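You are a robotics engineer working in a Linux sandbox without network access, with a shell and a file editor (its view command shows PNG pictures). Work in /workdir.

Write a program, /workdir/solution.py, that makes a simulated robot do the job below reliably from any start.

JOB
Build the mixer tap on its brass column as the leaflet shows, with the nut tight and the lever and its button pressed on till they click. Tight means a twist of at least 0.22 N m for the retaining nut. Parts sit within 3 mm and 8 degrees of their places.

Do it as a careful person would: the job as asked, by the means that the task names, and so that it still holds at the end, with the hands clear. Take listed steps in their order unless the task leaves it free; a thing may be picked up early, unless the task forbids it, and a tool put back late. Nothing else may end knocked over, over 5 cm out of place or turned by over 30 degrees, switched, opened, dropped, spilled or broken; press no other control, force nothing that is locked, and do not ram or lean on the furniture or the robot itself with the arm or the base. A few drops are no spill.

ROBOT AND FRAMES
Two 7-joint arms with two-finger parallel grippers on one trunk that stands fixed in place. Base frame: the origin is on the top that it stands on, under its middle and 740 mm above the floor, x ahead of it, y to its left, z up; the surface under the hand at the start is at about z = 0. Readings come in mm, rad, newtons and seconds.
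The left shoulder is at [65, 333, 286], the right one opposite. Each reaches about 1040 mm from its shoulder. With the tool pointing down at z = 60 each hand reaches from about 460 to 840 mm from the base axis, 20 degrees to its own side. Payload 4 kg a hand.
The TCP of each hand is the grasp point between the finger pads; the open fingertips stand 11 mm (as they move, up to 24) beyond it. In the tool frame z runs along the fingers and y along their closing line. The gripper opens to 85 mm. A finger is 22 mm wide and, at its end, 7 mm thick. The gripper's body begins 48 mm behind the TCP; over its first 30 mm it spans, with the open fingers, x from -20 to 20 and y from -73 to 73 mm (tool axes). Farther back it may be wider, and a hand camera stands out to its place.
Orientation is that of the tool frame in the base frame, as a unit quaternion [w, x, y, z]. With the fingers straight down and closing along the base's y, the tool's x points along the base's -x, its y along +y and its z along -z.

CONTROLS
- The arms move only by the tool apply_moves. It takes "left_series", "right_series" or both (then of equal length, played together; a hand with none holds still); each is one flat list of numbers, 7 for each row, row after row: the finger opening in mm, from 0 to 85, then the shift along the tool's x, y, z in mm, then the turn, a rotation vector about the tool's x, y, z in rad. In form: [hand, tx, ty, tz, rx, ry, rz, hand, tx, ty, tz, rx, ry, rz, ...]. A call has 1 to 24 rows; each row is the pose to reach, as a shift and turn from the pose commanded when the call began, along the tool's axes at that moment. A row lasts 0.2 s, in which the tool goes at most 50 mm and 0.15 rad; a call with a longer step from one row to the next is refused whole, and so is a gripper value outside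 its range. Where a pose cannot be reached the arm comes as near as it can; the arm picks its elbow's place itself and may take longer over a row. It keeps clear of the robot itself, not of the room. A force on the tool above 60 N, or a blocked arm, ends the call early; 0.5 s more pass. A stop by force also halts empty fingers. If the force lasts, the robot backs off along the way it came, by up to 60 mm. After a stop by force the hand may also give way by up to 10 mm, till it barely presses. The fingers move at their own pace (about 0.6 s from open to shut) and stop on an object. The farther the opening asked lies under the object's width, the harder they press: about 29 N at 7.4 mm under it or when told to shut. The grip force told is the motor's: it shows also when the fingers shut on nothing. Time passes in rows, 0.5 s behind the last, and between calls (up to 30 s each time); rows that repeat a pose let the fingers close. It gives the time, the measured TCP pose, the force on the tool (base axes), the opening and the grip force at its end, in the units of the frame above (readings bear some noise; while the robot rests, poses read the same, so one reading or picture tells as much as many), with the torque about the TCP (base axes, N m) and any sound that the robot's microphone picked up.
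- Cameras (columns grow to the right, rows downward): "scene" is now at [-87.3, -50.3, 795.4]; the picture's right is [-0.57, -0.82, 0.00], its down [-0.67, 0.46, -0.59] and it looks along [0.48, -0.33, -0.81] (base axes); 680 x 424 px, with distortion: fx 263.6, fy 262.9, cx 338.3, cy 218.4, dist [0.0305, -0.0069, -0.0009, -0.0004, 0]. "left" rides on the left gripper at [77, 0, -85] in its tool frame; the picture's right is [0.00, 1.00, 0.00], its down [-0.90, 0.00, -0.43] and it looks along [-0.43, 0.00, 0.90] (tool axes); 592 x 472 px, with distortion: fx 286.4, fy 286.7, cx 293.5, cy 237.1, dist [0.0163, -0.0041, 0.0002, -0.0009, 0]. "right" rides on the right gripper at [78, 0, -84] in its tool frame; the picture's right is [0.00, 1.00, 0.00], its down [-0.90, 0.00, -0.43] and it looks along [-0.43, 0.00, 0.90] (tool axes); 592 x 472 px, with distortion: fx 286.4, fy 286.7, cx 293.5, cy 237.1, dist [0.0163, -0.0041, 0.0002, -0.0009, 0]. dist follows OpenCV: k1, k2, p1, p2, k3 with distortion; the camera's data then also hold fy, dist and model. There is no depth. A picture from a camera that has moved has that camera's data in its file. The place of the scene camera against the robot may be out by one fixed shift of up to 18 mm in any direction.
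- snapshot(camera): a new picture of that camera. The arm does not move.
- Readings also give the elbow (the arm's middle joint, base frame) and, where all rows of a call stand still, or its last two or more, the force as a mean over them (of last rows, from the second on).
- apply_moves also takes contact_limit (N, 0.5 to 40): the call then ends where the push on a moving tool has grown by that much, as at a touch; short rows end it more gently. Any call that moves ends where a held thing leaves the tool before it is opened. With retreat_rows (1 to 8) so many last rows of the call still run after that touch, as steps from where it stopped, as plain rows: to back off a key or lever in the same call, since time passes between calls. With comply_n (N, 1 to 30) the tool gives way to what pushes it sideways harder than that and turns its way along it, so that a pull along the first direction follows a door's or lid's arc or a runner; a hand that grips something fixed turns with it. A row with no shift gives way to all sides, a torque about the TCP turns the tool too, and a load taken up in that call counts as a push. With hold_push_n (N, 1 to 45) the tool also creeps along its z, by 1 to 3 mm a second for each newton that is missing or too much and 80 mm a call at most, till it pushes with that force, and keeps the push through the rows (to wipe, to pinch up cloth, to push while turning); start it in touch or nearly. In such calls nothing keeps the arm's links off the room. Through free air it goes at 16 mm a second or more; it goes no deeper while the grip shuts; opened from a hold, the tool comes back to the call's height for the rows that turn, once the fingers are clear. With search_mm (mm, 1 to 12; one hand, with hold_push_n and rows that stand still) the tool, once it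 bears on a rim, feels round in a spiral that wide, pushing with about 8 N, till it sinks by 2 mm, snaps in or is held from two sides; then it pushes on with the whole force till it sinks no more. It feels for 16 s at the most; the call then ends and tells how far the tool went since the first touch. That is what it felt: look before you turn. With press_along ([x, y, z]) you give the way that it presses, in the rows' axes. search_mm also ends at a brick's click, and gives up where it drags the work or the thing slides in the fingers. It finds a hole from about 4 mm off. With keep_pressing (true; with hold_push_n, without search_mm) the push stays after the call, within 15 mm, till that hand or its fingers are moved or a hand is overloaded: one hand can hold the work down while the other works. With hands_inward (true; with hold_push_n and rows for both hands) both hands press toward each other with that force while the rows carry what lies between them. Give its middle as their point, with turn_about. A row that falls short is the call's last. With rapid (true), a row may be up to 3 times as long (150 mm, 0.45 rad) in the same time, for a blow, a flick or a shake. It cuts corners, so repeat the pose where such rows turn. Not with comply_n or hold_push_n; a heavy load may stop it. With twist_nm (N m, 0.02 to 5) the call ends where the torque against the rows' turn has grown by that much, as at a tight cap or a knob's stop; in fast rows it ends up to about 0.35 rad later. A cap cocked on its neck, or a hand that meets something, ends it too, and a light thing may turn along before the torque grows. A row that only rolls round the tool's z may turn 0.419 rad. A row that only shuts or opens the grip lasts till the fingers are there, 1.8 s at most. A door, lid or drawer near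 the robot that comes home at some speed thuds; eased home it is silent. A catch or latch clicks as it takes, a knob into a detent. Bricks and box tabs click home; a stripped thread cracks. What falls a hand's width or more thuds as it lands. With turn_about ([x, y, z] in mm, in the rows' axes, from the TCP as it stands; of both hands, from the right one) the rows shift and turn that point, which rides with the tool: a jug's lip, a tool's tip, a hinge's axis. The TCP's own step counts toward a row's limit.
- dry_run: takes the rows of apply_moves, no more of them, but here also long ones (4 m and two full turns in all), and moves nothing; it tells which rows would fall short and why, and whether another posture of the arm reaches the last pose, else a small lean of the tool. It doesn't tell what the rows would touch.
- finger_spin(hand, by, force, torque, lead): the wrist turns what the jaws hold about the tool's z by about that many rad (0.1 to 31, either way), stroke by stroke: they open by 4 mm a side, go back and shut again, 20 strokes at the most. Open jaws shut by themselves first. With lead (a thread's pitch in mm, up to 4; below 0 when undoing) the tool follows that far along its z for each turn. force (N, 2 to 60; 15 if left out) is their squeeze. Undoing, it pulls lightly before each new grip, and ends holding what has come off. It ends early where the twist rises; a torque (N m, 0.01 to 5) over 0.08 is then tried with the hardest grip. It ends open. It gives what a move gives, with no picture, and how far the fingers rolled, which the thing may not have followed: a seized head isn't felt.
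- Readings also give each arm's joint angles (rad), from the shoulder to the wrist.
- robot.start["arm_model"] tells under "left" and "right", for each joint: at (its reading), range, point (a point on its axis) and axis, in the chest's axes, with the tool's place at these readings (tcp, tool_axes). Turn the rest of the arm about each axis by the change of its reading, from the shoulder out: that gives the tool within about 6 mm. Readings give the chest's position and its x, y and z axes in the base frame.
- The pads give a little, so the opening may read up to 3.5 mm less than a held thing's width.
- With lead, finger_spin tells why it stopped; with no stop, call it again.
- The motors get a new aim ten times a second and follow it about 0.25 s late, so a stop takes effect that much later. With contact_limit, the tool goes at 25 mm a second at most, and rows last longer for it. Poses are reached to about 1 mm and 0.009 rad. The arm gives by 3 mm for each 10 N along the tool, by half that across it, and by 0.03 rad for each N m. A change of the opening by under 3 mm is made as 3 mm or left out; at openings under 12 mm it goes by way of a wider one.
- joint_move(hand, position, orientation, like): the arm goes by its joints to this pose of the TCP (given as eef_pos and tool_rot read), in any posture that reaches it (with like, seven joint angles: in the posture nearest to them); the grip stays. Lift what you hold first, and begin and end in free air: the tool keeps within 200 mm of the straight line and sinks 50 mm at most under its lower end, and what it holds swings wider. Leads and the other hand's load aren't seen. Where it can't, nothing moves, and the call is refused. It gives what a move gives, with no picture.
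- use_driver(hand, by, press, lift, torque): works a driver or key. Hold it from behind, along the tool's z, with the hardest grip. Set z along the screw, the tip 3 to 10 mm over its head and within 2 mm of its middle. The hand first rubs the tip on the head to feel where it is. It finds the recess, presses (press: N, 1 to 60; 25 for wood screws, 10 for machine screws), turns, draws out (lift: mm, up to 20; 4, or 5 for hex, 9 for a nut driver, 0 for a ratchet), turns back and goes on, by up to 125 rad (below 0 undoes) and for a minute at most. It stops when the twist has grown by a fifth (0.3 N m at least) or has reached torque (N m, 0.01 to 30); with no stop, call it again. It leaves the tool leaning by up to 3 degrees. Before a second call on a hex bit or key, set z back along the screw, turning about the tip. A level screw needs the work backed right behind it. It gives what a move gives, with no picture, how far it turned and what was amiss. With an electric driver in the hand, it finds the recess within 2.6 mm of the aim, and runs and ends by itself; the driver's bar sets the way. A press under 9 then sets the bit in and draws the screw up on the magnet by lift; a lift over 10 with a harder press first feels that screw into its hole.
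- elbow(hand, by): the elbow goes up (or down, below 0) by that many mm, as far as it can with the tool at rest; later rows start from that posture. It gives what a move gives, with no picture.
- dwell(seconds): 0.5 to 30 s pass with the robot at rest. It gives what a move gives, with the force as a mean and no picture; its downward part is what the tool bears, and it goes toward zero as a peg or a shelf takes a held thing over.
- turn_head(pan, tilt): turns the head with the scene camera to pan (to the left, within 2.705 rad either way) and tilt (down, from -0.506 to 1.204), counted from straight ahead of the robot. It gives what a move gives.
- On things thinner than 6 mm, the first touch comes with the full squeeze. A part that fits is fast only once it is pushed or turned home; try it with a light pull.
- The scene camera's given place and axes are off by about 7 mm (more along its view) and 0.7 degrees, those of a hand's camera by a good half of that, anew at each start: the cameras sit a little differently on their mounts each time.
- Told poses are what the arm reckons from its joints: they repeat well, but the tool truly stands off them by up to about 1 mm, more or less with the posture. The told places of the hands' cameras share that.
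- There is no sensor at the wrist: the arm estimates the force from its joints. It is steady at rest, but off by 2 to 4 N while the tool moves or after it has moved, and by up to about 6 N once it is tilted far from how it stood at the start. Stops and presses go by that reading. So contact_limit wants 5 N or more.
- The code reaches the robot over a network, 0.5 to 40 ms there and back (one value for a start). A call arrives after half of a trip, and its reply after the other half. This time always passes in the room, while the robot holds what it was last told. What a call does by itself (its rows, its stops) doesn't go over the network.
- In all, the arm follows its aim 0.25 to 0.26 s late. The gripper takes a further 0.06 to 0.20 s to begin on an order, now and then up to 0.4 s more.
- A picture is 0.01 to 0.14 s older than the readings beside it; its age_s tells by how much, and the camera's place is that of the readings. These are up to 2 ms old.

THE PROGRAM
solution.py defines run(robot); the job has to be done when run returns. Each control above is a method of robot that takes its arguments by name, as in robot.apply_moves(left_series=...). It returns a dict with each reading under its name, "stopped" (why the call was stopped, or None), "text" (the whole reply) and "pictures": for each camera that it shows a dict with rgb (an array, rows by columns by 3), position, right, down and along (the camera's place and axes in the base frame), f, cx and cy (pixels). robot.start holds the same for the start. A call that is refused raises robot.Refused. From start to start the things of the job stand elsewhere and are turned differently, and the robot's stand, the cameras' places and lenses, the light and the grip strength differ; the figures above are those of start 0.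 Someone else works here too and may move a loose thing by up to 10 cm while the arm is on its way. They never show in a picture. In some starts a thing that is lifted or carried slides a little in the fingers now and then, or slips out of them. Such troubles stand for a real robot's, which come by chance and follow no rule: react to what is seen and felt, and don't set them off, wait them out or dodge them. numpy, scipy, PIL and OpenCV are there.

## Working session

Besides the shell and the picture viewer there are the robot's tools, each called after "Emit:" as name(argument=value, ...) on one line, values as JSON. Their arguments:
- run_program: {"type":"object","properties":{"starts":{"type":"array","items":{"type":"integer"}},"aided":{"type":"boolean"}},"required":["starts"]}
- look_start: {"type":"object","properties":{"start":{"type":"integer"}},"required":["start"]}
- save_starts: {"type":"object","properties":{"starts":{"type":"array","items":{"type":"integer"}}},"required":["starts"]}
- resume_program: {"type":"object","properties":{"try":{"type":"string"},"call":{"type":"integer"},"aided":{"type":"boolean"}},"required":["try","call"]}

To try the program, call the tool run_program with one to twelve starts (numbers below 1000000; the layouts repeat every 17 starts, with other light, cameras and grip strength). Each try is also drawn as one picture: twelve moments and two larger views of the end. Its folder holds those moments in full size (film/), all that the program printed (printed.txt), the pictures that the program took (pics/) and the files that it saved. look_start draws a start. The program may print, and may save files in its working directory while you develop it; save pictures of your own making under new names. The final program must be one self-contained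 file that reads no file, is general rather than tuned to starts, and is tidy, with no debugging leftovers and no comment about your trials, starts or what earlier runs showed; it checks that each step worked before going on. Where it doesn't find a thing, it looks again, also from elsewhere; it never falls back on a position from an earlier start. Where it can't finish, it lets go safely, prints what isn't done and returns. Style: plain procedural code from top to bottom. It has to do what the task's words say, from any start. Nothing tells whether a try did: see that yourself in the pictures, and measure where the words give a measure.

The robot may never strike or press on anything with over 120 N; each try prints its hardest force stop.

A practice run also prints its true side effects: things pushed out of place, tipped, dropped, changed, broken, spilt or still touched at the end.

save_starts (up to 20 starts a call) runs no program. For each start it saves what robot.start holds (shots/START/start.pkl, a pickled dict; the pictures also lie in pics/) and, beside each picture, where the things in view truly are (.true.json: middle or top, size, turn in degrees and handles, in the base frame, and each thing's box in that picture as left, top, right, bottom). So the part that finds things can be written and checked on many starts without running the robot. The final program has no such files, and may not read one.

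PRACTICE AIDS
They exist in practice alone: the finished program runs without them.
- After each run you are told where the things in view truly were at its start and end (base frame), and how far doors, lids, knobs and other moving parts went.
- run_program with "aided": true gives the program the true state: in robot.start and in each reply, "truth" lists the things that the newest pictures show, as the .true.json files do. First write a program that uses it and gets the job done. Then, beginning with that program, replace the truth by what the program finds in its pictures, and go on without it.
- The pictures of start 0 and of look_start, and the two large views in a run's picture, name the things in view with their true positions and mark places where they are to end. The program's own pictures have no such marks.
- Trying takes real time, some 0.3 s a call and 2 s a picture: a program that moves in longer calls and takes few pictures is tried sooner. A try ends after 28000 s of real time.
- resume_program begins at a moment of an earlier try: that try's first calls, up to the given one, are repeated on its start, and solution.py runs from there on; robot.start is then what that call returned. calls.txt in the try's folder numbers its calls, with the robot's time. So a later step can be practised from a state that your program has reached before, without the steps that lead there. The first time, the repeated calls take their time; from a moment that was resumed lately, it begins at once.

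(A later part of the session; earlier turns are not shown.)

```bash
cd /workdir && cat src/a_head.py src/b_arm.py src/c_move.py src/d_cam.py
```

```text
"""Builds the mixer tap on its brass column. Lengths are in mm, angles in rad, forces in N."""
from functools import lru_cache
from itertools import islice, product

import cv2
import numpy as np
from scipy.spatial.transform import Rotation

HANDS = ("left", "right")
UP = np.array([0.0, 0.0, 1.0])
WRIST = 309.5                   # from the wrist's middle to the TCP
UPPER_ARM, FOREARM = 420.8, 314.3

state = {}                      # the robot, its last reply and all that has been found out


class Trouble(Exception):
    """A step did not work out."""


class View(dict):
    """A picture and its camera's data; it is hashable so that what is worked out from it can be kept for a while."""
    __hash__ = object.__hash__


# ---------------------------------------------------------------- geometry

def turn(rotvec):
    return Rotation.from_rotvec(np.asarray(rotvec, float)).as_matrix()


def rotvec(matrix):
    return Rotation.from_matrix(matrix).as_rotvec()


def unit(vector):
    return np.asarray(vector, float) / np.linalg.norm(vector)


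def wrap(angle):
    return (angle + np.pi) % (2 * np.pi) - np.pi


def heading(angle):
    return np.array([np.cos(angle), np.sin(angle), 0.0])


def bearing(vector):
    return float(np.arctan2(vector[1], vector[0]))


def compose(outer, inner):
    """A pose (position and axes) given within another one."""
    return outer[0] + outer[1] @ inner[0], outer[1] @ inner[1]


def inverse(frame):
    return -frame[1].T @ frame[0], frame[1].T


def raised(frame, height):
    return frame[0] + height * UP, frame[1]


def backed(tool, distance):
    return tool[0] - distance * tool[1][:, 2], tool[1]


def down(yaw, lean=0.0):
    """Tool axes with the fingers down and the camera toward yaw; lean tips the wrist toward the camera."""
    return turn(yaw * UP) @ turn([0, lean, 0]) @ np.diag([1.0, -1.0, -1.0])


# ---------------------------------------------------------------- the arms

def pose(hand):
    w, x, y, z = state["reply"][hand + "_tool_rot"]
    return np.array(state["reply"][hand + "_eef_pos"], float), Rotation.from_quat([x, y, z, w]).as_matrix()


def joints(hand):
    return np.array(state["reply"][hand + "_joint angles"], float)


def shoulder(hand):
    base = state["model"][hand]["point"][0]
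    return np.array([base[0], base[1], 0.0]) + state["chest"]


def fingertip(opening):
    """How far the fingertips stand beyond the TCP."""
    return float(np.interp(opening, [0, 25, 45, 65, 85], [24.1, 23.9, 21.7, 17.6, 10.8]))


def forward(hand, angles):
    """Tool position and axes, and the joints' points and axes, for seven joint angles."""
    model = state["model"][hand]
    steps = Rotation.from_rotvec(np.array(model["axis"]) * (angles - model["at"])[:, None]).as_matrix()
    axes, shift, points, directions = np.eye(3), state["chest"], [], []
    for point, axis, step in zip(np.array(model["point"]), np.array(model["axis"]), steps):
        points.append(axes @ point + shift)
        directions.append(axes @ axis)
        axes = axes @ step
        shift = points[-1] - axes @ point
    tool = axes @ np.array(model["tool_axes"]).T
    return axes @ model["tcp"] + shift, tool, np.array(points), np.array(directions)


def posture(hand, position, axes):
    """Joint angles with the elbow straight above the line from shoulder to wrist, or None if out of reach."""
    reach = position - WRIST * axes[:, 2] - shoulder(hand)
    span = np.linalg.norm(reach)
    if not 252 < span < 715:
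        return None
    side = 1 if hand == "right" else -1
    bend = np.arccos((span ** 2 - UPPER_ARM ** 2 - FOREARM ** 2) / (2 * UPPER_ARM * FOREARM))
    raised = np.arccos(reach[2] / span) - np.arcsin(FOREARM * np.sin(bend) / span)
    roll = wrap(bearing(axes[:, 0]) - bearing(reach))
    angles = np.array([side * bearing(reach), raised, 0, bend, 0, np.pi - raised - bend, side * roll])
    free = [0, 1, 3, 4, 5, 6]
    for _ in range(25):
        tcp, tool, points, directions = forward(hand, angles)
        error = np.concatenate([(position - tcp) / 300, rotvec(axes @ tool.T)])
        if np.linalg.norm(error) < 2e-3:
            angles = wrap(angles)
            limits = np.array(state["model"][hand]["range"])
            inside = (angles > limits[:, 0] + 0.03) & (angles < limits[:, 1] - 0.03)
            return angles if inside.all() else None
        slope = np.vstack([np.cross(directions, tcp - points).T / 300, directions.T])[:, free]
        step = np.linalg.solve(slope.T @ slope + 1e-4 * np.eye(6), slope.T @ error)
        angles[free] += step / max(1.0, np.abs(step).max() / 0.5)
    return None


def call(name, **arguments):
    """Uses one control of the robot and keeps its reply."""
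    try:
        reply = getattr(state["robot"], name)(**arguments)
    except state["robot"].Refused as refusal:
        raise Trouble("%s was refused: %s" % (name, refusal))
    if "t" in reply:
        state["reply"] = reply
    if "snap" in str(reply.get("heard")):
        state["clicks"] += 1
    trace(name, reply) #DBG
    return reply


def series(hand, start, poses, opening):
    position, axes = start
    rows, twist = [], np.zeros(3)
    for row_position, row_axes in poses:
        short = rotvec(axes.T @ row_axes)
        long = short - 2 * np.pi * short / max(np.linalg.norm(short), 1e-9)
        twist = long if np.linalg.norm(long - twist) < np.linalg.norm(short - twist) else short
        rows.append([opening, *(axes.T @ (row_position - position)), *twist])
    return {hand + "_series": [float(number) for row in rows for number in row]}


def follow(hand, poses, opening=None, **options):
    """Plays a list of tool poses, in as many calls as it takes. Returns why it was stopped, or None."""
    if opening is not None:
        state["opening"][hand] = opening
    start = pose(hand)
    for first in range(0, len(poses), 20):
        chunk = poses[first:first + 20]
        reply = call("apply_moves", **series(hand, start, chunk, state["opening"][hand]), **options)
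        if reply["stopped"]:
            return reply["stopped"]
        start = chunk[-1]
    return None


def line(start, end, step=35.0):
    twist = rotvec(start[1].T @ end[1])
    count = int(np.ceil(max(np.linalg.norm(end[0] - start[0]) / step, np.linalg.norm(twist) / 0.13, 1)))
    return [(start[0] + (end[0] - start[0]) * part, start[1] @ turn(twist * part))
            for part in np.arange(1, count + 1) / count]


def move(hand, position, axes=None, opening=None, step=35.0, **options):
    """Moves the tool along a straight line."""
    start = pose(hand)
    end = (np.asarray(position, float), start[1] if axes is None else axes)
    return follow(hand, line(start, end, step), opening, **options)


def settle(hand, position, axes):
    """Asks for a pose until the arm has truly come to it."""
    for _ in range(3):
        here, tool = pose(hand)
        if np.linalg.norm(here - position) < 0.4 and np.linalg.norm(rotvec(axes @ tool.T)) < 0.006:
            return
        stop = follow(hand, line((here, tool), (position, axes), 10) + [(position, axes)])
        if stop:
            raise Trouble("the %s arm was stopped: %s" % (hand, stop))


def set_opening(hand, opening):
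    follow(hand, [pose(hand)] * 3, opening)
    return state["reply"][hand + "_width"]


def reposture(hand, position, axes):
    """Goes to a pose by the joints, ending with the elbow up."""
    x, y, z, w = Rotation.from_matrix(axes).as_quat()
    angles = posture(hand, position, axes)
    if angles is None:
        raise Trouble("the %s arm cannot reach %s" % (hand, np.round(position)))
    call("joint_move", hand=hand, position=position.tolist(), orientation=[w, x, y, z], like=angles.tolist())


def polar(hand, position, axes):
    """A pose as wrist place (from the shoulder), roll against the arm's plane, and the remaining lean."""
    reach = position - WRIST * axes[:, 2] - shoulder(hand)
    lean = np.cross(-UP, axes[:, 2])
    lean = lean * np.arccos(np.clip(-axes[2, 2], -1, 1)) / max(np.linalg.norm(lean), 1e-9)
    yaw = bearing((turn(-lean) @ axes)[:, 0])
    return reach, wrap(yaw - bearing(reach)), turn(-yaw * UP) @ lean


def swing(hand, start, end):
    """Poses from start to end that keep the wrist off the shoulder and the last joint off its stop."""
    (reach0, roll0, lean0), (reach1, roll1, lean1) = polar(hand, *start), polar(hand, *end)
    if np.linalg.norm(start[0] - pose(hand)[0]) < 400 and abs(roll0) > 2.2:
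        told = joints(hand)[6] * (1 if hand == "right" else -1)
        roll0 = told + wrap(roll0 - told) if abs(told) > 1.6 else roll0
    radius0, radius1 = np.hypot(*reach0[:2]), np.hypot(*reach1[:2])
    dense = []
    for part in np.linspace(0, 1, 300):
        azimuth = bearing(reach0) + part * (bearing(reach1) - bearing(reach0))
        chord = reach0 + part * (reach1 - reach0)
        radius = max(chord @ heading(azimuth), min(radius0 + part * (radius1 - radius0), 300))
        yaw = azimuth + roll0 + part * (roll1 - roll0)
        axes = turn(yaw * UP) @ turn(lean0 + part * (lean1 - lean0)) @ down(0)
        dense.append((shoulder(hand) + radius * heading(azimuth) + chord[2] * UP + WRIST * axes[:, 2], axes))
    poses, last = [], dense[0]
    for here in dense[1:-1]:
        if np.linalg.norm(here[0] - last[0]) > 32 or np.linalg.norm(rotvec(last[1].T @ here[1])) > 0.115:
            poses.append(here)
            last = here
    return poses + [end]


def in_reach(hand, poses):
    """Asks the robot whether the arm can follow these poses from where it is."""
    picks = np.unique(np.linspace(0, len(poses) - 1, 24).round().astype(int))
    try:
        reply = call("dry_run", **series(hand, pose(hand), [poses[i] for i in picks], state["opening"][hand]))
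    except Trouble as refusal:
        dbg('REFUSED',str(refusal)[:100]) #DBG
        return False
    if "fall short" in reply["text"]: dbg(reply['text'][:200]) #DBG
    return "fall short" not in reply["text"]

# ---------------------------------------------------------------- cameras

CAMERA_PLACE, CAMERA_TILT = np.array([77.0, 0.0, -84.6]), 0.445     # of a hand's camera, in the tool frame


def as_view(camera, picture):
    """A picture with all that is needed to measure in it."""
    view = View(camera=camera, rgb=np.asarray(picture["rgb"]), dist=np.array(picture["dist"], float),
                told=(np.array(picture["position"], float),
                      np.column_stack([picture["right"], picture["down"], picture["along"]])),
                lens=np.array([[picture["f"], 0, picture["cx"]], [0, picture["fy"], picture["cy"]], [0, 0, 1.0]]))
    if camera in HANDS:
        view["tool"], view["width"] = pose(camera), state["reply"][camera + "_width"]
    note(view) #DBG
    return view


def look(camera):
    return as_view(camera, call("snapshot", camera=camera)["pictures"][camera])


def camera_pose(view, mount=None):
    """The told place and axes of the camera, corrected by how it sits on its mount."""
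    mount = state["mount"][view["camera"]] if mount is None else mount
    position, axes = view["told"]
    return position - state["offset"][view["camera"]] + axes @ mount[:3], axes @ turn(mount[3:])


def told_offset(views):
    """The steady shift between the told places of a hand's camera and the told poses of its tool."""
    slope = np.vstack([np.hstack([np.eye(3), view["told"][1]]) for view in views] + [0.02 * np.eye(6)])
    shifts = [view["told"][0] - view["tool"][0] - view["tool"][1] @ CAMERA_PLACE for view in views] + [np.zeros(6)]
    return np.linalg.lstsq(slope, np.concatenate(shifts), rcond=None)[0][:3]


def project(view, points, mount=None):
    position, axes = camera_pose(view, mount)
    local = (np.asarray(points, float) - position) @ axes
    depth = np.maximum(local[..., 2], 1e-3)
    x, y = np.clip(local[..., 0] / depth, -2, 2), np.clip(local[..., 1] / depth, -2, 2)
    k1, k2, p1, p2 = view["dist"][:4]
    r2 = x * x + y * y
    gain = 1 + k1 * r2 + k2 * r2 * r2
    u = x * gain + 2 * p1 * x * y + p2 * (r2 + 2 * x * x)
    v = y * gain + 2 * p2 * x * y + p1 * (r2 + 2 * y * y)
    lens = view["lens"]
    return np.stack([lens[0, 0] * u + lens[0, 2], lens[1, 1] * v + lens[1, 2]], axis=-1)


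def on_plane(view, pixels, height):
    """Where the rays through these pixels meet a level plane."""
    position, axes = camera_pose(view)
    flat = cv2.undistortPoints(np.array(pixels, float).reshape(-1, 1, 2), view["lens"], view["dist"])[:, 0]
    rays = np.column_stack([flat, np.ones(len(flat))]) @ axes.T
    return position + rays * ((height - position[2]) / np.minimum(rays[:, 2], -1e-3))[:, None]


def sample(image, pixels):
    """The image's values between its pixels; zero outside it."""
    shape = pixels.shape[:-1]
    flat = pixels.reshape(-1, 2).astype(np.float32)
    padded = np.concatenate([flat, np.zeros((-len(flat) % 512, 2), np.float32)]).reshape(-1, 512, 2)
    values = cv2.remap(image, padded, None, cv2.INTER_LINEAR)
    return values.reshape((-1,) + image.shape[2:])[:len(flat)].reshape(shape + image.shape[2:])


def in_sight(view, points):
    """Which points lie inside the picture and are not behind the hand's own fingers."""
    position, axes = camera_pose(view)
    pixels = project(view, points)
    rows, columns = view["rgb"].shape[:2]
    u, v = pixels[..., 0], pixels[..., 1]
    inside = (u > 2) & (u < columns - 3) & (v > 2) & (v < rows - 3) & ((points - position) @ axes[:, 2] > 20)
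    if view["camera"] in HANDS:
        tcp, tool = view["tool"]
        eye, local = (position - tcp) @ tool, (points - tcp) @ tool
        gap, tip = view["width"] / 2, fingertip(view["width"])
        for x in (12, 0, -12):
            part = (eye[0] - x) / np.maximum(eye[0] - local[..., 0], 1e-3)
            aside, depth = np.abs(eye[1] + part * (local[..., 1] - eye[1])), eye[2] + part * (local[..., 2] - eye[2])
            finger = (aside > gap - 1.5) & (depth < tip + 2) & ((aside < gap + 11) | (depth < tip - 16))
            inside &= ~((part < 1) & (finger | (depth < -30)))
    return inside


def ground(x_range, y_range, pitch, height):
    xs, ys = np.meshgrid(np.arange(*x_range, pitch), np.arange(*y_range, pitch), indexing="ij")
    return np.stack([xs, ys, np.full(xs.shape, float(height))], axis=-1)


def bench_colour(view, logs):
    """The commonest green on the bench in this view or, if it shows too little, in the camera's last one."""
    points = ground((-60, 560), (-1200, 800), 5, 0).reshape(-1, 3)
    seen = sample(cv2.blur(logs, (3, 3)), project(view, points[in_sight(view, points)]))
    red, blue = seen[:, 1], seen[:, 2]
    seen = seen[(red + blue < -0.16) & (red > -0.5) & (red < 0.15) & (blue > -0.6) & (blue < 0.05)]
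    if len(seen) > 400:
        counts, reds, blues = np.histogram2d(seen[:, 1], seen[:, 2], 65, [[-0.5, 0.15], [-0.6, 0.05]])
        i, j = np.unravel_index(cv2.GaussianBlur(counts, (0, 0), 2).argmax(), counts.shape)
        state["bench"][view["camera"]] = np.median(seen[np.hypot(seen[:, 1] - reds[i], seen[:, 2] - blues[j]) < 0.06], axis=0)
    return state["bench"].get(view["camera"], np.float32([4.7, -0.17, -0.23]))


@lru_cache(2)
def colours(view):
    """Per pixel: brightness, redness and blueness, as logarithms against the green of the bench."""
    logs = np.log(cv2.GaussianBlur(view["rgb"].astype(np.float32), (0, 0), 0.7) + 6)
    logs = np.dstack([logs.mean(axis=2), logs[..., 0] - logs[..., 1], logs[..., 2] - logs[..., 1]])
    if "bench" not in view:
        view["bench"] = bench_colour(view, logs)
    return logs - view["bench"]


def peaks(score, spacing, least):
    """Indices of the local maxima above a least value, the best first."""
    tops = cv2.dilate(score, np.ones((2 * spacing + 1,) * 2, np.uint8))
    found = np.argwhere((score >= tops) & (score > least))
    return [tuple(index) for index in found[np.argsort(-score[tuple(found.T)])]]
```

```bash
cd /workdir && cat src/e_fit.py src/f_plate.py src/g_parts.py
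```

```text
# ---------------------------------------------------------------- fitting outlines to pictures
# An outline is an array with a row for each edge point: the point, the edge's direction, and the change of colour
# (in the layers of shades) that is expected across the edge, from its right side to its left.


def edge_rows(points, directions, change):
    points = np.asarray(points, float)
    change = np.pad(unit(change), (0, 5 - len(change)))
    return np.hstack([points, np.broadcast_to(directions, points.shape), np.tile(change, (len(points), 1))])


def circle(radius, height, change, middle=(0, 0), count=48):
    """A level circle; change is the colour inside it less that outside it."""
    angles = np.arange(count) * 2 * np.pi / count
    cos, sin = np.cos(angles), np.sin(angles)
    points = np.column_stack([middle[0] + radius * cos, middle[1] + radius * sin, np.full(count, height)])
    return edge_rows(points, np.column_stack([-sin, cos, 0 * cos]), change)


def stroke(start, end, change, count=8):
    return edge_rows(np.linspace(start, end, count), unit(np.subtract(end, start)), change)


def flanks(eye, start, end, radius, change, count=8):
    """The two outer edges of a round bar as the eye sees them; change is the bar's colour less that beside it."""
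    start, end = np.array(start, float), np.array(end, float)
    along = unit(end - start)
    toward = eye - start - along * ((eye - start) @ along)
    near = min(radius / max(np.linalg.norm(toward), 1e-9), 1.0)
    toward = unit(toward + 1e-9)
    forth, aside = radius * near * toward, radius * np.sqrt(1 - near ** 2) * np.cross(along, toward)
    return np.vstack([stroke(start + forth + aside, end + forth + aside, change, count),
                      stroke(end + forth - aside, start + forth - aside, change, count)])


def drum(eye, radius, low, high, change):
    """The silhouette of a cylinder about the z axis."""
    top, bottom = circle(radius, high, change), circle(radius, low, change)
    near = top[:, :2] @ eye[:2] > radius ** 2
    rows = [top[near != (eye[2] > high)], bottom[near != (eye[2] < low)]]
    count = int(np.hypot(*eye[:2]) / np.linalg.norm(eye) * (high - low) / 2.5)
    if near.any() and count > 1:
        rows.append(flanks(eye, (0, 0, low), (0, 0, high), radius, change, count))
    return np.vstack(rows)


def behind(points, eye, radius, low, high):
    """Which points an upright cylinder about the z axis hides from the eye."""
    along = eye - points
    rise = np.where(np.abs(along[:, 2]) < 1e-6, 1e-6, along[:, 2])
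    enter, leave = np.sort([(low - points[:, 2]) / rise, (high - points[:, 2]) / rise], axis=0)
    enter, leave = np.maximum(enter, 0), np.minimum(leave, 1)
    nearest = -np.sum(points[:, :2] * along[:, :2], axis=1) / np.maximum(np.sum(along[:, :2] ** 2, axis=1), 1e-9)
    gap = np.linalg.norm(points[:, :2] + along[:, :2] * np.clip(nearest, enter, leave)[:, None], axis=1)
    return (leave > enter + 1e-6) & (gap < radius)


@lru_cache(7)
def shades(view):
    """The picture, scaled so that the bench reads 1 in every colour, with two more layers: how grey and how blue it is."""
    _, red, blue = colours(view).transpose(2, 0, 1)
    grey = np.clip(red / 0.17, 0, 1) * np.clip((blue + 0.2) / 0.15, 0, 1) * np.clip((0.42 - red) / 0.12, 0, 1)
    level, red, blue = view["bench"]
    bench = np.exp(level - (red + blue) / 3 + np.float32([red, 0, blue]))
    layers = np.dstack([(view["rgb"] + np.float32(6)) / bench, 0.5 * grey, 0.5 * likeness(view, BLUE)])
    return cv2.GaussianBlur(layers, (0, 0), 0.8)


def left_of(pixels, ahead):
    """Unit vectors across an edge in the picture, toward its left side."""
    along = ahead - pixels
    along /= np.maximum(np.linalg.norm(along, axis=-1, keepdims=True), 1e-9)
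    return np.stack([along[..., 1], -along[..., 0]], axis=-1)


def find_edges(view, pixels, normals, change, reach):
    """For each edge point, the offset along its normal of the best edge within reach, and that edge's strength."""
    offsets = np.arange(-reach - 1.5, reach + 1.6, 0.5)
    profile = sample(shades(view), pixels[:, None] + normals[:, None] * offsets[None, :, None])
    strength = np.maximum(np.sum((profile[:, 4:] - profile[:, :-4]) * change[:, None], axis=-1), 0)
    offsets = offsets[2:-2]
    is_top = (strength[:, 1:-1] >= strength[:, :-2]) & (strength[:, 1:-1] > strength[:, 2:])
    liking = np.sqrt(strength[:, 1:-1]) * is_top * np.exp(-0.5 * (offsets[1:-1] / reach) ** 2)
    rows, best = np.arange(len(pixels)), liking.argmax(axis=1) + 1
    before, top, after = strength[rows, best - 1], strength[rows, best], strength[rows, best + 1]
    fraction = np.clip(0.5 * (after - before) / np.maximum(2 * top - before - after, 1e-6), -0.5, 0.5)
    return offsets[best] + 0.5 * fraction, top * (liking.max(axis=1) > 0)


def fit(views, outline, placed, guess, reaches, prior=None):
    """Fits numbers so that an outline lies on the edges in the pictures.

    placed(numbers, view) gives the outline's position and axes and the camera's mount; outline(eye) gives the edges
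    seen from a place in the outline's own frame. Returns the numbers and the share of edge points that were met.
    """
    numbers = np.array(guess, float)

    def pixels_of(values, view, points):
        position, axes, mount = placed(values, view)
        return project(view, position + points @ axes.T, mount)

    def misses(values):
        parts = [weight * np.sum((pixels_of(values, view, points) - found) * normals, axis=1)
                 for view, points, found, normals, weight in edges]
        return np.concatenate(parts)

    for reach in reaches:
        edges = []
        for view in views:
            position, axes, mount = placed(numbers, view)
            rows = outline(axes.T @ (camera_pose(view, mount)[0] - position))
            rows = rows[in_sight(view, position + rows[:, :3] @ axes.T)]
            if len(rows):
                pixels = pixels_of(numbers, view, rows[:, :3])
                normals = left_of(pixels, pixels_of(numbers, view, rows[:, :3] + 0.1 * rows[:, 3:6]))
                offsets, strength = find_edges(view, pixels, normals, rows[:, 6:], reach)
                weight = np.clip((strength - 0.04) / 0.12, 0, 1)
                edges.append((view, rows[:, :3], pixels + normals * offsets[:, None], normals, weight))
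        if sum(len(edge[1]) for edge in edges) < 12:
            return numbers, 0.0
        for _ in range(4):
            miss = misses(numbers)
            trust = 1 / (1 + (miss / max(0.4, reach / 4)) ** 2)
            slope = np.column_stack([(misses(numbers + 1e-4 * step) - miss) / 1e-4 for step in np.eye(len(numbers))])
            stiffness = 1e-6 + (0 if prior is None else 1 / np.square(prior)) * np.ones(len(numbers))
            numbers -= np.linalg.solve(slope.T @ (trust[:, None] * slope) + np.diag(stiffness),
                                       slope.T @ (trust * miss) + stiffness * (numbers - guess))
    weight = np.concatenate([edge[4] for edge in edges])
    state['dbg_edges'], state['dbg_miss'] = edges, misses(numbers) #DBG
    return numbers, float(np.mean((np.abs(misses(numbers)) < 0.9 * weight) & (weight > 0.2)))


# ---------------------------------------------------------------- the plate with the column

PLATE_TOP, DOT_SPAN = 20.0, 54.0


def shifted(image, x, y, pitch):
    """A map of the bench, read x and y mm farther on."""
    return np.roll(image, (-round(x / pitch), -round(y / pitch)), (0, 1))


def spot_plate(view):
    """Score (up to 3), middle and yaw of the best red dot, blue dot and dark triangle on wood."""
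    points = ground((150, 620), (-1000, 700), 2.5, PLATE_TOP)
    flat = sample(colours(view), project(view, points)) * in_sight(view, points)[..., None]
    inner = cv2.GaussianBlur(flat, (0, 0), 1.5)
    around = np.median([shifted(inner, *(16 * heading(a)[:2]), 2.5) for a in np.arange(10) * np.pi / 5], axis=0)
    spots = inner - around
    on_wood = (around[..., 1] > 0.22) & (around[..., 2] < -0.08)
    wood = ((inner[..., 1] > 0.22) & (inner[..., 2] < -0.08)).astype(np.float32)
    marks = [spots[..., 1] / 0.45, np.minimum(spots[..., 2] / 0.5, -spots[..., 1] / 0.2), -spots[..., 0] / 0.3]
    marks = [cv2.GaussianBlur(cv2.dilate(np.clip(mark * on_wood, 0, 1), np.ones((3, 3), np.uint8)), (0, 0), 0.7)
             for mark in marks]
    best = (0.0, None, None)
    for yaw in np.radians(np.arange(-180, 180, 3)):
        frame = turn(yaw * UP)[:2, :2]
        score = sum(shifted(mark, *(frame @ at), 2.5)
                    for mark, at in zip(marks, ([0, DOT_SPAN], [0, -DOT_SPAN], [-42, 0])))
        score *= sum(shifted(wood, *(frame @ [x, y]), 2.5) for x in (-28, 28) for y in (-62, -40, 40, 62)) / 8
        if score.max() > best[0]:
            best = (float(score.max()), points[np.unravel_index(score.argmax(), score.shape)], float(yaw))
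    return best



def plate_outline(eye):
    """The dots, the triangle and the screws, in the plate's frame."""
    corners = [(-51.45, 0, 0), (-37.56, -7.2, 0), (-37.56, 7.2, 0)]
    rows = [circle(8.75, 0, (0, -1, -0.2), (0, DOT_SPAN), 24), circle(8.75, 0, (-1, -0.3, 0.8), (0, -DOT_SPAN), 24)]
    rows += [stroke(corners[i], corners[i - 2], (-1, -0.6, -0.2))[2:-2] for i in range(3)]
    rows += [circle(3.66, 0.7, (0, 0.4, 1), (x, y), 12) for x in (-48, 48) for y in (-68, 68)]
    rows = np.vstack(rows)
    return rows[~behind(rows[:, :3], eye, 25, 0, 82)]


def fit_plate(views, middle, yaw, mount):
    """The plate's middle and yaw, the camera's mount, and the share of the marks' edges that were met."""
    def placed(numbers, view):
        return np.array([numbers[0], numbers[1], PLATE_TOP]), turn(numbers[2] * UP), numbers[3:]

    numbers, met = fit(views, plate_outline, placed, [middle[0], middle[1], yaw, *mount],
                       (12, 8, 5, 3, 2), [300, 300, 30, 15, 15, 15, 0.06, 0.06, 0.06])
    return np.array([numbers[0], numbers[1], 0.0]), numbers[2], numbers[3:], met


# ---------------------------------------------------------------- the parts
# A part's frame has its origin under the middle of its round body, z up its axis and x toward its tube, lug or handle.
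# tint: the ranges of its redness, blueness and perhaps brightness; face: inner radius, outer radius and height of its top face;
# grip: its width between the fingers, and how high over its underside the fingertips stay.

GREY, BRASS, RED = ((0.1, 0.38), (-0.17, 0.3), (-0.75, 9)), ((0.11, 0.48), (-3, -0.06)), ((0.62, 3), (-1, 0.6))
BLUE, TEAL = ((-3, 0.15), (0.38, 2)), ((-3, -0.13), (0.03, 0.6))
PARTS = {
    "foot ring": dict(tint=GREY, face=(22.7, 28, 11), radius=28.5, height=12, grip=(57, 1.5)),
    "glide ring": dict(tint=GREY, face=(22.5, 28, 7.5), radius=28, height=8, grip=(56, 1.5)),
    "spout": dict(tint=GREY, face=(22.7, 27.3, 42), radius=26.5, height=42, grip=(21, None)),
    "cartridge": dict(tint=BLUE, face=(0, 20, 22), radius=17.5, height=70, grip=(9, 49)),
    "nut": dict(tint=BRASS, face=(0, 25, 26), radius=25.5, height=30, grip=(51, 8)),
    "limiter ring": dict(tint=RED, face=(12, 16.5, 8), radius=16.5, height=9, grip=(33, 1.5)),
    "dome": dict(tint=GREY, face=(18.4, 26, 42), radius=29, height=43, grip=(58, 12)),
    "lever": dict(tint=GREY, face=(0, 20, 28), radius=21, height=28, grip=(42, 6)),
    "button": dict(tint=TEAL, face=(0, 9, 13), radius=9, height=15, grip=(18, 5)),
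}
KEYED = ("spout", "cartridge", "lever")
LIGHTER, DARKER, GREYER, BLUER = (1, 0.5, 1, 2), (-1, -0.5, -1, -2), (0, 0, 0, 1), (0, 0, 0, 0, 1)
TUBE = np.array([[40, 0, 25.0], [140, 0, 63.0]])
SPOUT_TIP = 0.23                # how far the spout tips forward when it stands on the bench
HANDLE = np.array([[30, 0, 23.5], [88, 0, 32.5]])


def outline_of(name, eye, keyed=True):
    """The edges of a part that can be seen from a place in its own frame."""
    if name == "foot ring":
        rows = [circle(22.7, 10.9, DARKER), circle(27.7, 11.3, LIGHTER)]
    elif name == "glide ring":
        rows = [circle(22.5, 7.2, DARKER), circle(28.3, 7.6, LIGHTER)]
    elif name == "spout":
        rows = [flanks(eye, *TUBE, 9, GREYER, 20)]
        if eye[2] > 42 + 0.5 * np.hypot(*eye[:2]):
            rows += [circle(22.5, 42, np.negative(GREYER)), circle(26.7, 42, GREYER)]
        else:
            rows += [drum(eye, 26, 0, 42, LIGHTER), flanks(eye, (160, 0, 32), (160, 0, 55), 10, LIGHTER, 6)]
    elif name == "cartridge":
        stem = [(4.3, -4.3, 69.6), (4.3, 4.3, 69.6), (-4.3, 4.3, 69.6), (-4.3, -4.3, 69.6)]
        lug = [(18, -3, 30), (21.4, -3, 30), (21.4, 3, 30), (18, 3, 30)]
        body, neck = drum(eye, 17.5, 0, 35.5, BLUER), drum(eye, 11.6, 35.5, 46.5, np.negative(BLUER))
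        rows = [body[~behind(body[:, :3], eye, 13, 35, 47) & ~behind(body[:, :3], eye, 7, 35, 70)],
                neck[behind(neck[:, :3], 2 * neck[:, :3].mean(axis=0) - eye, 17, 0, 35.5) & ~behind(neck[:, :3], eye, 7, 35, 70)]]
        if keyed:
            lug = np.vstack([stroke(lug[i], lug[i + 1], LIGHTER, 5)[1:-1] for i in range(3)])
            rows += [lug[~behind(lug[:, :3], eye, 17, 0, 35)]] + [stroke(stem[i - 1], stem[i], LIGHTER, 5)[1:-1] for i in range(4)]
    elif name == "nut":
        rows = [circle(12.4, 29.4, (-1, -0.7, 0)), circle(25.5, 29.5, (1, 0.3, -0.3))]
    elif name == "limiter ring":
        rows = [circle(11.9, 7.8, (-1, 0.3, 0)), circle(16.9, 8, (1, -0.3, -0.2))]
    elif name == "dome":
        rows = [circle(18.4, 43, DARKER), circle(27.4, 38.9, LIGHTER)]
    elif name == "lever":
        rows = [circle(5.8, 28, DARKER, count=24), circle(20.5, 27.3, (1, 0, 1), count=36),
                stroke(HANDLE[0] - [0, 9.1, 0], HANDLE[1] - [0, 8.3, 0], (0.4, 0.2, 0.4, 2), 16),
                stroke(HANDLE[1] + [0, 8.3, 0], HANDLE[0] + [0, 9.1, 0], (0.4, 0.2, 0.4, 2), 16)]
    else:
        rows = [drum(eye, 9.1, 5.5, 13.5, (-1, 0.3, 0.7))]
    return np.vstack(rows)


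@lru_cache(3)
def likeness(view, tint):
    """Per pixel, from 0 to 1: how well its colour matches a tint."""
    light, red, blue = colours(view).transpose(2, 0, 1)
    inside = [np.minimum(value - low, high - value) / blur + 0.5
              for value, (low, high), blur in zip((red, blue - 0.2 * light, light), tint, (0.08, 0.12, 0.3))]
    return np.clip(inside, 0, 1).prod(axis=0)


def spot(view, tint, face, x_range, y_range):
    """Scores (up to 1) and places of the round faces of this colour and size that the view shows."""
    inner, outer, height = face
    points = ground(x_range, y_range, 2.0, height)
    seen = in_sight(view, points)
    flat = sample(likeness(view, tint), project(view, points)) * seen
    x, y = np.meshgrid(*[np.arange(-40, 41, 2.0)] * 2, indexing="ij")
    radius, sector = np.hypot(x, y), np.floor(np.arctan2(y, x) / np.pi * 2 + 0.5) % 4

    def mean(image, mask):
        return cv2.filter2D(image, -1, (mask / mask.sum()).astype(np.float32), borderType=cv2.BORDER_CONSTANT)

    band = (radius >= inner) & (radius <= outer)
    arcs = np.array([mean(flat, band & (sector == k)) for k in range(4)])
    beside = mean(flat, (radius > outer + 4) & (radius < outer + 11))
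    if inner:
        beside = np.maximum(beside, mean(flat, radius < inner - 3))
    score = (arcs.mean(axis=0) + arcs.min(axis=0)) / 2 - beside
    score *= mean(seen.astype(np.float32), radius < outer + 6) > 0.9
    return [(float(score[index]), points[index] * [1, 1, 0]) for index in peaks(score, 8, 0.15)[:8]]
```

```bash
cd /workdir && cat src/h_room.py src/i_find.py
```

```text
# ---------------------------------------------------------------- keeping clear of things
# A block is a rounded box: middle, axes, half sizes and radius. The hand and what it holds are a set of balls.

LOOSE_TOP = 100.0               # nothing that lies about on the bench is taller
LEAFLET_LEAN = 0.49


def bar(start, end, radius):
    along = np.subtract(end, start)
    axes = turn(bearing(along) * UP) @ turn([0, -np.arctan2(along[2], np.hypot(*along[:2])), 0])
    return np.add(start, end) / 2, axes, np.array([np.linalg.norm(along) / 2, 0, 0]), radius


def leaflet_block(foot, yaw, half_width):
    axes = turn(yaw * UP) @ turn([0, LEAFLET_LEAN, 0])
    return foot + axes @ [40, 0, 150], axes, np.array([40, half_width, 150]), 0.0


def blocks(with_tap=True):
    """The robot's own posts, the walls, the plate and the leaflet, and the tap as far as it is built."""
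    found = [bar(shoulder(hand) * [1, 1, 0], shoulder(hand), 52) for hand in HANDS] + [bar([0, 0, 0], [0, 0, 750], 48)]
    if "plate" in state:
        middle, front = state["plate"], state["front"]
        found += [(middle, front, np.array([59, 78, PLATE_TOP]), 0.0), state["leaflet"],
                  (middle + front @ [-850, 0, 0], front, np.array([500, 2000, 2000]), 0.0),
                  (middle + front @ [0, 1080, 0], front, np.array([2000, 500, 2000]), 0.0)]
        if "spout" in state["built"]:
            found += [bar(middle + front @ [40, 0, 65], middle + front @ [156, 0, 108], 11),
                      bar(middle + front @ [160, 0, 80], middle + front @ [160.1, 0, 104], 12)]
        if with_tap:
            found.append((middle, front, np.array([12, 12, state["top"] - 10]), 16.0))
            if "lever" in state["built"]:
                found.append(bar(middle + front @ [20, 0, 160], middle + front @ [90, 0, 168], 10))
    return found


def gaps(points, with_tap=True):
    """How far each point is from the nearest block."""
    least = np.full(points.shape[:-1], 999.0)
    for middle, axes, half, radius in blocks(with_tap):
        beyond = np.abs((points - middle) @ axes) - half
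        gap = np.linalg.norm(np.maximum(beyond, 0), axis=-1) + np.minimum(beyond.max(axis=-1), 0)
        least = np.minimum(least, gap - radius)
    return least


def hand_balls(opening):
    """Middles (tool frame) and radii."""
    gap, tip = opening / 2, fingertip(opening)
    finger = [(x, gap + y, tip - z, radius) for x in (-7, 7) for y, z, radius in ((3.5, 4, 4), (4, 16, 5), (6, 30, 6))]
    finger += [(0, gap + 12, tip - 50, 14), (0, gap / 2 + 32, -55, 20), (72, 25, -105, 22)]
    body = [(0, 0, -110, 42), (0, 0, -170, 48), (0, 0, -240, 50), (0, 0, -310, 55)]
    return np.array([(x, side * y, z, radius) for x, y, z, radius in finger for side in (-1, 1)] + body)


def part_balls(name, frame):
    """Middles and radii for a part in this pose."""
    radius, height = PARTS[name]["radius"], PARTS[name]["height"]
    small = min(radius, height / 2)
    balls = [(*((radius - small) * heading(angle)[:2]), z, small)
             for angle in np.arange(8) * np.pi / 4 for z in (small, height - small)]
    if name == "spout":
        balls += [(x, 0, 10 + 0.38 * x, 11) for x in range(40, 161, 12)] + [(160, 0, 42, 12)]
    if name == "lever":
        balls += [(x, 0, 16 + 0.15 * x, 8) for x in range(26, 91, 8)]
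    balls = np.array(balls)
    return np.column_stack([balls_at(balls, [frame])[0], balls[:, 3]])


def balls_at(balls, poses):
    """Where the balls' middles are at each of these poses."""
    return np.array([position + balls[:, :3] @ axes.T for position, axes in poses])


def clearance(balls, poses, with_tap=True):
    return float((gaps(balls_at(balls, poses), with_tap) - balls[:, 3]).min())


def travel(hand, position, axes, opening=None):
    """Goes to a pose over all that is in the way; by the joints where the tool's own way is not open."""
    end = (np.asarray(position, float), axes)
    other = HANDS[hand == "left"]
    if not state["parked"][other]:
        park(other)
    state["parked"][hand] = False
    balls = hand_balls(max(state["opening"][hand], opening or 0))
    if state["held"] and state["held"]["hand"] == hand:
        balls = np.vstack([balls, part_balls(state["held"]["name"], state["held"]["pose"])])
    start, poses = pose(hand), None
    for height in range(110, 400, 15):
        over = [(place + UP * max(height - place[2], 0), tool) for place, tool in (start, end)]
        across = over[:1] + swing(hand, *over)
        if (balls_at(balls, across)[..., 2] - balls[:, 3]).min() > LOOSE_TOP:
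            if clearance(balls, across) > min(12, clearance(balls, [over[0]]) - 1, clearance(balls, [over[1]]) - 1, 400 - height):
                poses = line(start, over[0]) + across[1:] + line(over[1], end)
                break
    if poses is None or not in_reach(hand, poses):
        over = [(place + UP * max(350 - place[2], 0), tool) for place, tool in (start, end)]
        dbg('joint move', hand, np.round(end[0])) #DBG
        if not in_reach(hand, line(start, over[0])):
            over[0] = (start[0] + UP * max(230 - start[0][2], 0), start[1])
        go(hand, line(start, over[0]))
        reposture(hand, *(over[1] if posture(hand, *over[1]) is not None else (end[0] + UP * max(250 - end[0][2], 0), axes)))
        poses = line(pose(hand), end)
        if not in_reach(hand, poses):
            raise Trouble("the %s arm cannot come down at %s" % (hand, np.round(end[0])))
    go(hand, poses, opening)


def go(hand, poses, opening=None):
    stop = follow(hand, poses, opening)
    if stop:
        raise Trouble("the %s arm was stopped on its way: %s" % (hand, stop))


def park(hand):
    """Lifts the hand clear of everything, in front of its shoulder, with the elbow up."""
    state["parked"] = dict.fromkeys(HANDS, True)
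    tool = (shoulder(hand) * [1, 1, 0] + [330, 0, 330], down(0))
    travel(hand, *tool, None if state["held"] else 85)
    if abs(joints(hand)[2]) > 0.8:
        dbg('untwist', hand, np.round(joints(hand), 1)) #DBG
        reposture(hand, *tool)
    state["parked"][hand] = True


def strain(hand, position, axes):
    """A cost for awkward poses: an arm that is long, folded or upright, a wrist rolled far, a reach across or back."""
    reach = position - WRIST * axes[:, 2] - shoulder(hand)
    span, roll = np.linalg.norm(reach), abs(wrap(bearing(axes[:, 0]) - bearing(reach)))
    if not 256 < span < 712:
        return np.inf
    upper_arm = np.arccos(reach[2] / span) - np.arccos((UPPER_ARM ** 2 + span ** 2 - FOREARM ** 2) / (2 * UPPER_ARM * span))
    across = position[1] * (1 if hand == "right" else -1)
    return (max(span - 560, 0) / 80 + max(285 - span, 0) / 30 + 15 * max(0.1 - upper_arm, 0) + 0.15 * roll
            + 4 * max(roll - 2.3, 0) + max(across, 0) / 150 + 5 * max(abs(bearing(reach)) - 1.45, 0))


# ---------------------------------------------------------------- looking round

def in_the_open(eye, points):
    """Which points the eye sees past the robot's posts, the plate, the tap and the leaflet."""
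    parts = np.linspace(0.03, 1, 24).reshape((-1,) + (1,) * points.ndim)
    return gaps(points + parts * (eye - points)).min(axis=0) > 0


def good_for_looking(hand, tool):
    balls = hand_balls(85)
    return (strain(hand, *tool) < 6 and (balls_at(balls, [tool])[..., 2] - balls[:, 3]).min() > LOOSE_TOP
            and clearance(balls, [tool]) > 20 and posture(hand, *tool) is not None)


def vantages(points, distance):
    """Hands and poses from which a camera looks down on these points from about this far, the best first."""
    options = []
    for hand, yaw, lean, row, far in product(state["column"], np.arange(16) * np.pi / 8, (-0.5, -0.3, -0.12, 0, 0.2, 0.45),
                                             (-0.46, -0.33, -0.1), (1, 1.3)):
        axes = down(yaw, lean)
        ray = axes @ turn([0, -CAMERA_TILT - np.arctan(row), 0]) @ UP
        eye = points.mean(axis=0) * [1, 1, 0] - ray * distance * far
        tool = (eye - axes @ CAMERA_PLACE, axes)
        cost = (6 * np.arccos(-ray[2]) + 0.5 * abs(lean) + 4 * (far - 1) + abs(row + 0.33) + strain(hand, *tool)
                + 0.1 * np.linalg.norm(rotvec(pose(hand)[1].T @ axes)) + 0.3 * state["parked"][hand])
        if cost < 14:
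            cost += sum(3 for other in state["poor eyes"] if np.linalg.norm(other - eye) < 60)
            options.append((cost + 25 * (1 - in_the_open(eye, points).mean()), hand, tool))
    return ((hand, tool) for _, hand, tool in sorted(options, key=lambda option: option[0]) if good_for_looking(hand, tool))


def look_from(hand, tool):
    """A picture from this pose, or None if the arm cannot get there."""
    try:
        if abs(joints(hand)[2]) > 1.3:
            park(hand)
        travel(hand, *tool, 85)
    except Trouble as trouble:
        print("Looking from elsewhere, since %s." % trouble)
        return None
    return look(hand)


def look_at(points, distance):
    """A picture of these points from a hand's camera, or None if no arm can give one."""
    for hand, tool in islice(vantages(points, distance), 5):
        view = look_from(hand, tool)
        if view:
            return view
    return None


def bench_area():
    return (-80, state["plate"][0] + 240), (state["plate"][1] - 580, state["plate"][1] + 600)


def survey(height):
    """Takes new pictures with the hands at this height, till all of the bench has been seen from well above."""
    points = ground(*bench_area(), 30, 10).reshape(-1, 3)
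    points = points[gaps(points) > 15]
    options = []
    for hand, azimuth, radius, roll, lean in product(state["column"], np.linspace(-1.4, 1.4, 9), (220, 320, 420),
                                                     (-2.1, -1, 0, 1, 2.1), (-0.3, 0, 0.3)):
        tool = (shoulder(hand) * [1, 1, 0] + radius * heading(azimuth) + height * UP, down(azimuth + roll, lean))
        if strain(hand, *tool) < 1.5 and good_for_looking(hand, tool):
            eye = tool[0] + tool[1] @ CAMERA_PLACE
            up, aside, along = ((points - eye) @ tool[1] @ turn([0, -CAMERA_TILT, 0])).T
            framed = (np.abs(aside) < along - 50) & (up < 0.8 * along - 50) & (up > 50 - 0.15 * along)
            steep = np.clip(2.2 - 1.6 * np.linalg.norm((points - eye)[:, :2], axis=1) / eye[2], 0, 1)
            options.append((hand, azimuth, tool, framed * steep * in_the_open(eye, points)))
    seen, chosen = np.zeros(len(points)), []
    while options:
        best = max(options, key=lambda option: np.maximum(option[3] - seen, 0).sum())
        if np.maximum(best[3] - seen, 0).sum() < 8:
            break
        seen = np.maximum(seen, best[3])
        chosen.append(best)
    views = [look_from(hand, tool) for hand, _, tool, _ in sorted(chosen, key=lambda option: option[:2])]
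    state["views"], state["doubts"] = [view for view in views if view], []


def bare(view):
    """Per pixel, 0 or 1: whether it shows the bench itself."""
    if "bare" not in view:
        red, blue = colours(view)[..., 1], colours(view)[..., 2]
        mask = (red > -0.2) & (red < 0.09) & (blue > -0.35) & (blue < 0.12)
        view["bare"] = cv2.erode(cv2.medianBlur(mask.astype(np.uint8), 3), np.ones((3, 3), np.uint8))
    return view["bare"]


def seen_empty(views, points):
    """Which points some view sees the bench through."""
    return np.any([in_sight(view, points) & (sample(bare(view), project(view, points)) > 0.5) for view in views], axis=0)


def find_leaflet(views):
    """The block of the leaflet that stands behind the plate."""
    best = (-np.inf, None)
    local = ground((30, 280), (-420, 420), 4, 0)
    for yaw in bearing(-state["front"][:, 0]) + np.arange(-0.2, 0.21, 0.025):
        points = state["plate"] + local @ turn(yaw * UP).T
        filled = 1 - seen_empty(views, points).astype(np.float32)
        wide, short = cv2.blur(filled, (105, 5)), cv2.blur(filled, (9, 5))
        score = shifted(wide, 12, 0, 4) - shifted(wide, -12, 0, 4)
        score -= (shifted(short, 12, 235, 4) + shifted(short, 12, -235, 4)) / 4
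        score[:7], score[-6:], score[:, :65], score[:, -65:] = -1, -1, -1, -1
        if score.max() > best[0]:
            best = (score.max(), leaflet_block(points[np.unravel_index(score.argmax(), score.shape)], yaw, 215))
    return best[1]


def clutter(views, middle, own=None):
    """A function that tells how far balls near this place are from whatever lies there; own balls do not count."""
    levels = np.arange(3, LOOSE_TOP, 7)
    points = ground((middle[0] - 150, middle[0] + 150), (middle[1] - 150, middle[1] + 150), 3, 0)
    others = np.ones(points.shape[:2], bool)
    for ball in [] if own is None else own:
        others &= np.linalg.norm(points[..., :2] - ball[:2], axis=-1) > ball[3] + 4
    filled = np.array([others & ~seen_empty(views, points + level * UP) for level in levels])
    filled = np.logical_or.accumulate(filled[::-1])[::-1]
    room = 3 * np.minimum([cv2.distanceTransform(1 - layer.astype(np.uint8), cv2.DIST_L2, 5) for layer in filled], 99)
    state['dbg_filled'] = filled #DBG

    def gap(middles, radii):
        cell = np.clip(np.round((middles[..., :2] - points[0, 0, :2]) / 3).astype(int), 0, 99)
        level = np.round((middles[..., 2] - 0.7 * radii - 6) / 7).astype(int)
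        found = room[np.clip(level, 0, len(levels) - 1), cell[..., 0], cell[..., 1]] - radii
        return np.where(level < len(levels), np.minimum(found, 99), 99)

    return gap


# ---------------------------------------------------------------- finding a part

def faces(name):
    """The round faces by which a part shows on the bench, each with the ways in which it may then lie."""
    if name != "spout":
        return [(PARTS[name]["face"], [(np.zeros(3), np.eye(3))])]
    tipped = turn([0, SPOUT_TIP, 0])
    sides = [turn([0, 0, -0.34 * side]) @ turn([side * 1.36, 0, 0]) for side in (1, -1)]
    return [((22.7, 27.3, 48), [(UP * z - tipped @ (42 * UP), tipped) for z in (47, 52)]),
            ((0, 21, 36), [(UP * 29 - axes @ (21 * UP), axes) for axes in sides])]


def pointing(name, view, position, axes):
    """How well the view shows the part's tube, handle or lug where this pose has it."""
    if name == "cartridge":
        points = np.array([[radius * heading(angle) + 29 * UP for radius in (19, 20, 21)] for angle in (-0.06, 0.06, -0.36, 0.36)])
        eye = axes.T @ (camera_pose(view)[0] - position)
        if any(behind(points[:2, 2], eye, *body).any() for body in ((17.5, 0, 36), (13, 0, 47), (7, 0, 70))):
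            return 0.0
        grey = sample(likeness(view, GREY), project(view, position + points @ axes.T))
        return float(grey[:2].mean(axis=0).max() - grey[2:].mean(axis=1).max())
    inside = np.linspace(*(TUBE if name == "spout" else HANDLE), 12)
    across = axes.T @ unit(np.cross(UP, axes @ (inside[-1] - inside[0])))
    values = []
    for points in (inside, np.vstack([inside + 18 * across, inside - 18 * across])):
        points = position + points @ axes.T
        values.append(sample(likeness(view, GREY), project(view, points))[in_sight(view, points)])
    if len(values[0]) < 6 or not len(values[1]):
        return 0.0
    return float((values[0].mean() + np.percentile(values[0], 15)) / 2 - values[1].mean())


def measure(name, views, position, axes, freedom, reaches=(6, 4, 2), frame=np.eye(3)):
    """Fits a part's pose; freedom is how far it may shift and turn along the frame's axes. Adds the share met."""
    def placed(numbers, view):
        return position + frame @ numbers[:3], turn(frame @ numbers[3:]) @ axes, None

    numbers, met = fit(views, lambda eye: outline_of(name, eye), placed, np.zeros(6), reaches, freedom)
    return (*placed(numbers, None)[:2], met)


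def lying_freedom(name):
    if name == "spout":
        return [30, 30, 2, 0.02, 0.02, 0.3]
    return [30, 30, 0.1, 1e-4, 1e-4, 0.3 if name in KEYED else 1e-4]


def sightings(name, view, x_range, y_range):
    """Score, position and axes for each place in this view that looks like the part."""
    found = []
    for face, lies in faces(name):
        for score, place in spot(view, PARTS[name]["tint"], face, x_range, y_range):
            if gaps(place + (PLATE_TOP + 12) * UP) < 8 or not in_the_open(camera_pose(view)[0], place + 45 * UP):
                continue
            poses = [(place + shift, axes) for shift, axes in lies]
            if name == "cartridge":
                place = fit([view], lambda eye: outline_of(name, eye, False), lambda numbers, _: (numbers, np.eye(3), None),
                            place, (12, 8, 5, 3), [30, 30, 0.01])[0]
            if name in KEYED:
                poses = [(place + turn(yaw * UP) @ shift, turn(yaw * UP) @ axes)
                         for shift, axes in lies for yaw in np.arange(120) * np.pi / 60]
                marks = [pointing(name, view, *each) for each in poses]
                state['dbg_marks']=marks #DBG
                score, poses = np.sqrt(score * max(max(marks), 0.1)), [poses[int(np.argmax(marks))]]
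            position, axes, met = measure(name, [view], *poses[0], lying_freedom(name), (5, 3, 2))
            found.append((score * met, position, axes))
    return sorted(found, key=lambda each: -each[0])


def leads(name):
    """Where the pictures so far show the part, the likeliest first, but for places that have been ruled out."""
    found = []
    for view in state["views"]:
        if name not in view:
            view[name] = sightings(name, view, *bench_area())
        found += [each for each in view[name] if each[0] > 0.1 and not ruled_out(name, each[1])]
    return sorted(found, key=lambda each: -each[0])


def doubt(name, position, weight=1.0):
    """Notes that the part does not seem to lie here; doubts that add up to 1 rule the place out."""
    state["doubts"].append((name, position, weight))


def ruled_out(name, position):
    return sum(weight for other, place, weight in state["doubts"]
               if other == name and np.hypot(*(position - place)[:2]) < 22) >= 1


def landmarks(name, frame):
    """Points of a part in this pose that a camera has to see to measure it."""
    _, outer, height = PARTS[name]["face"]
    points = [(outer + 5) * heading(angle) + height * UP for angle in np.arange(12) * np.pi / 6] + [height * UP]
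    if name in ("spout", "lever"):
        points += list(np.linspace(*(TUBE if name == "spout" else HANDLE), 8))
    return frame[0] + np.array(points) @ frame[1].T


def inspect(name, position, axes):
    """Looks straight down at a place. Gives the pose of the part that lies there and the view, or None."""
    for _ in range(3):
        view = look_at(landmarks(name, (position, axes)), 310 if name == "spout" else 210)
        if view is None:
            return None
        tag('inspect', name) #DBG
        state["views"].append(view)
        found = sightings(name, view, *[(middle - 160, middle + 160) for middle in position[:2]])
        found = [each for each in found if each[0] > (0.15 if name == "spout" else 0.25) and not ruled_out(name, each[1])]
        dbg(' inspect', name, np.round(position), [f'{s:.2f} {np.round(p[:2])}' for s, p, _ in found]) #DBG
        if not found:
            state["poor eyes"].append(camera_pose(view)[0])
            return None
        _, place, axes = max(found, key=lambda each: each[0] - np.linalg.norm(each[1] - position) / 400)
        if np.hypot(*(place - position)[:2]) < 20:
            return (place, axes), view
        position = place
    return None


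def locate(name):
    """The pose of a loose part and a view of it; the bench is looked over anew if need be."""
    last = state.pop("last seen", None)
    found = last and inspect(name, *last)
    if found:
        return found
    for height in (300, 250, None):
        for _ in range(5):
            known = leads(name)
            if not known:
                break
            found = inspect(name, *known[0][1:])
            if found:
                return found
            doubt(name, known[0][1])
        if height:
            survey(height)
    raise Trouble("the %s was not found" % name)


def footness(views, position):
    """Above zero for the tall, shiny foot ring and below it for a flat, matt glide ring."""
    rims = np.vstack([circle(22.6, 9.3, DARKER), circle(28, 9.3, LIGHTER)])
    middle, _ = fit(views, lambda eye: rims, lambda numbers, view: (numbers, np.eye(3), None), position, (6, 3, 2))
    toward = bearing(camera_pose(views[-1])[0] - middle)
    wall = [middle - 22.6 * heading(toward + angle) + 5.3 * UP for angle in np.linspace(-0.7, 0.7, 15)]
    redness = np.median(sample(colours(views[-1]), project(views[-1], wall))[:, 1])
    shine = sample(colours(views[0]), project(views[0], middle + circle(25.3, 9.3, LIGHTER)[:, :3]))[:, 0].std()
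    dbg(' footness', round(middle[2] + 9.3, 2), round(redness, 3), round(shine, 3)) #DBG
    return float(np.clip([(middle[2] - 0.35) / 1.0, (0.015 - redness) / 0.05, (shine - 0.1) / 0.05], -1.5, 1.5).sum())
```

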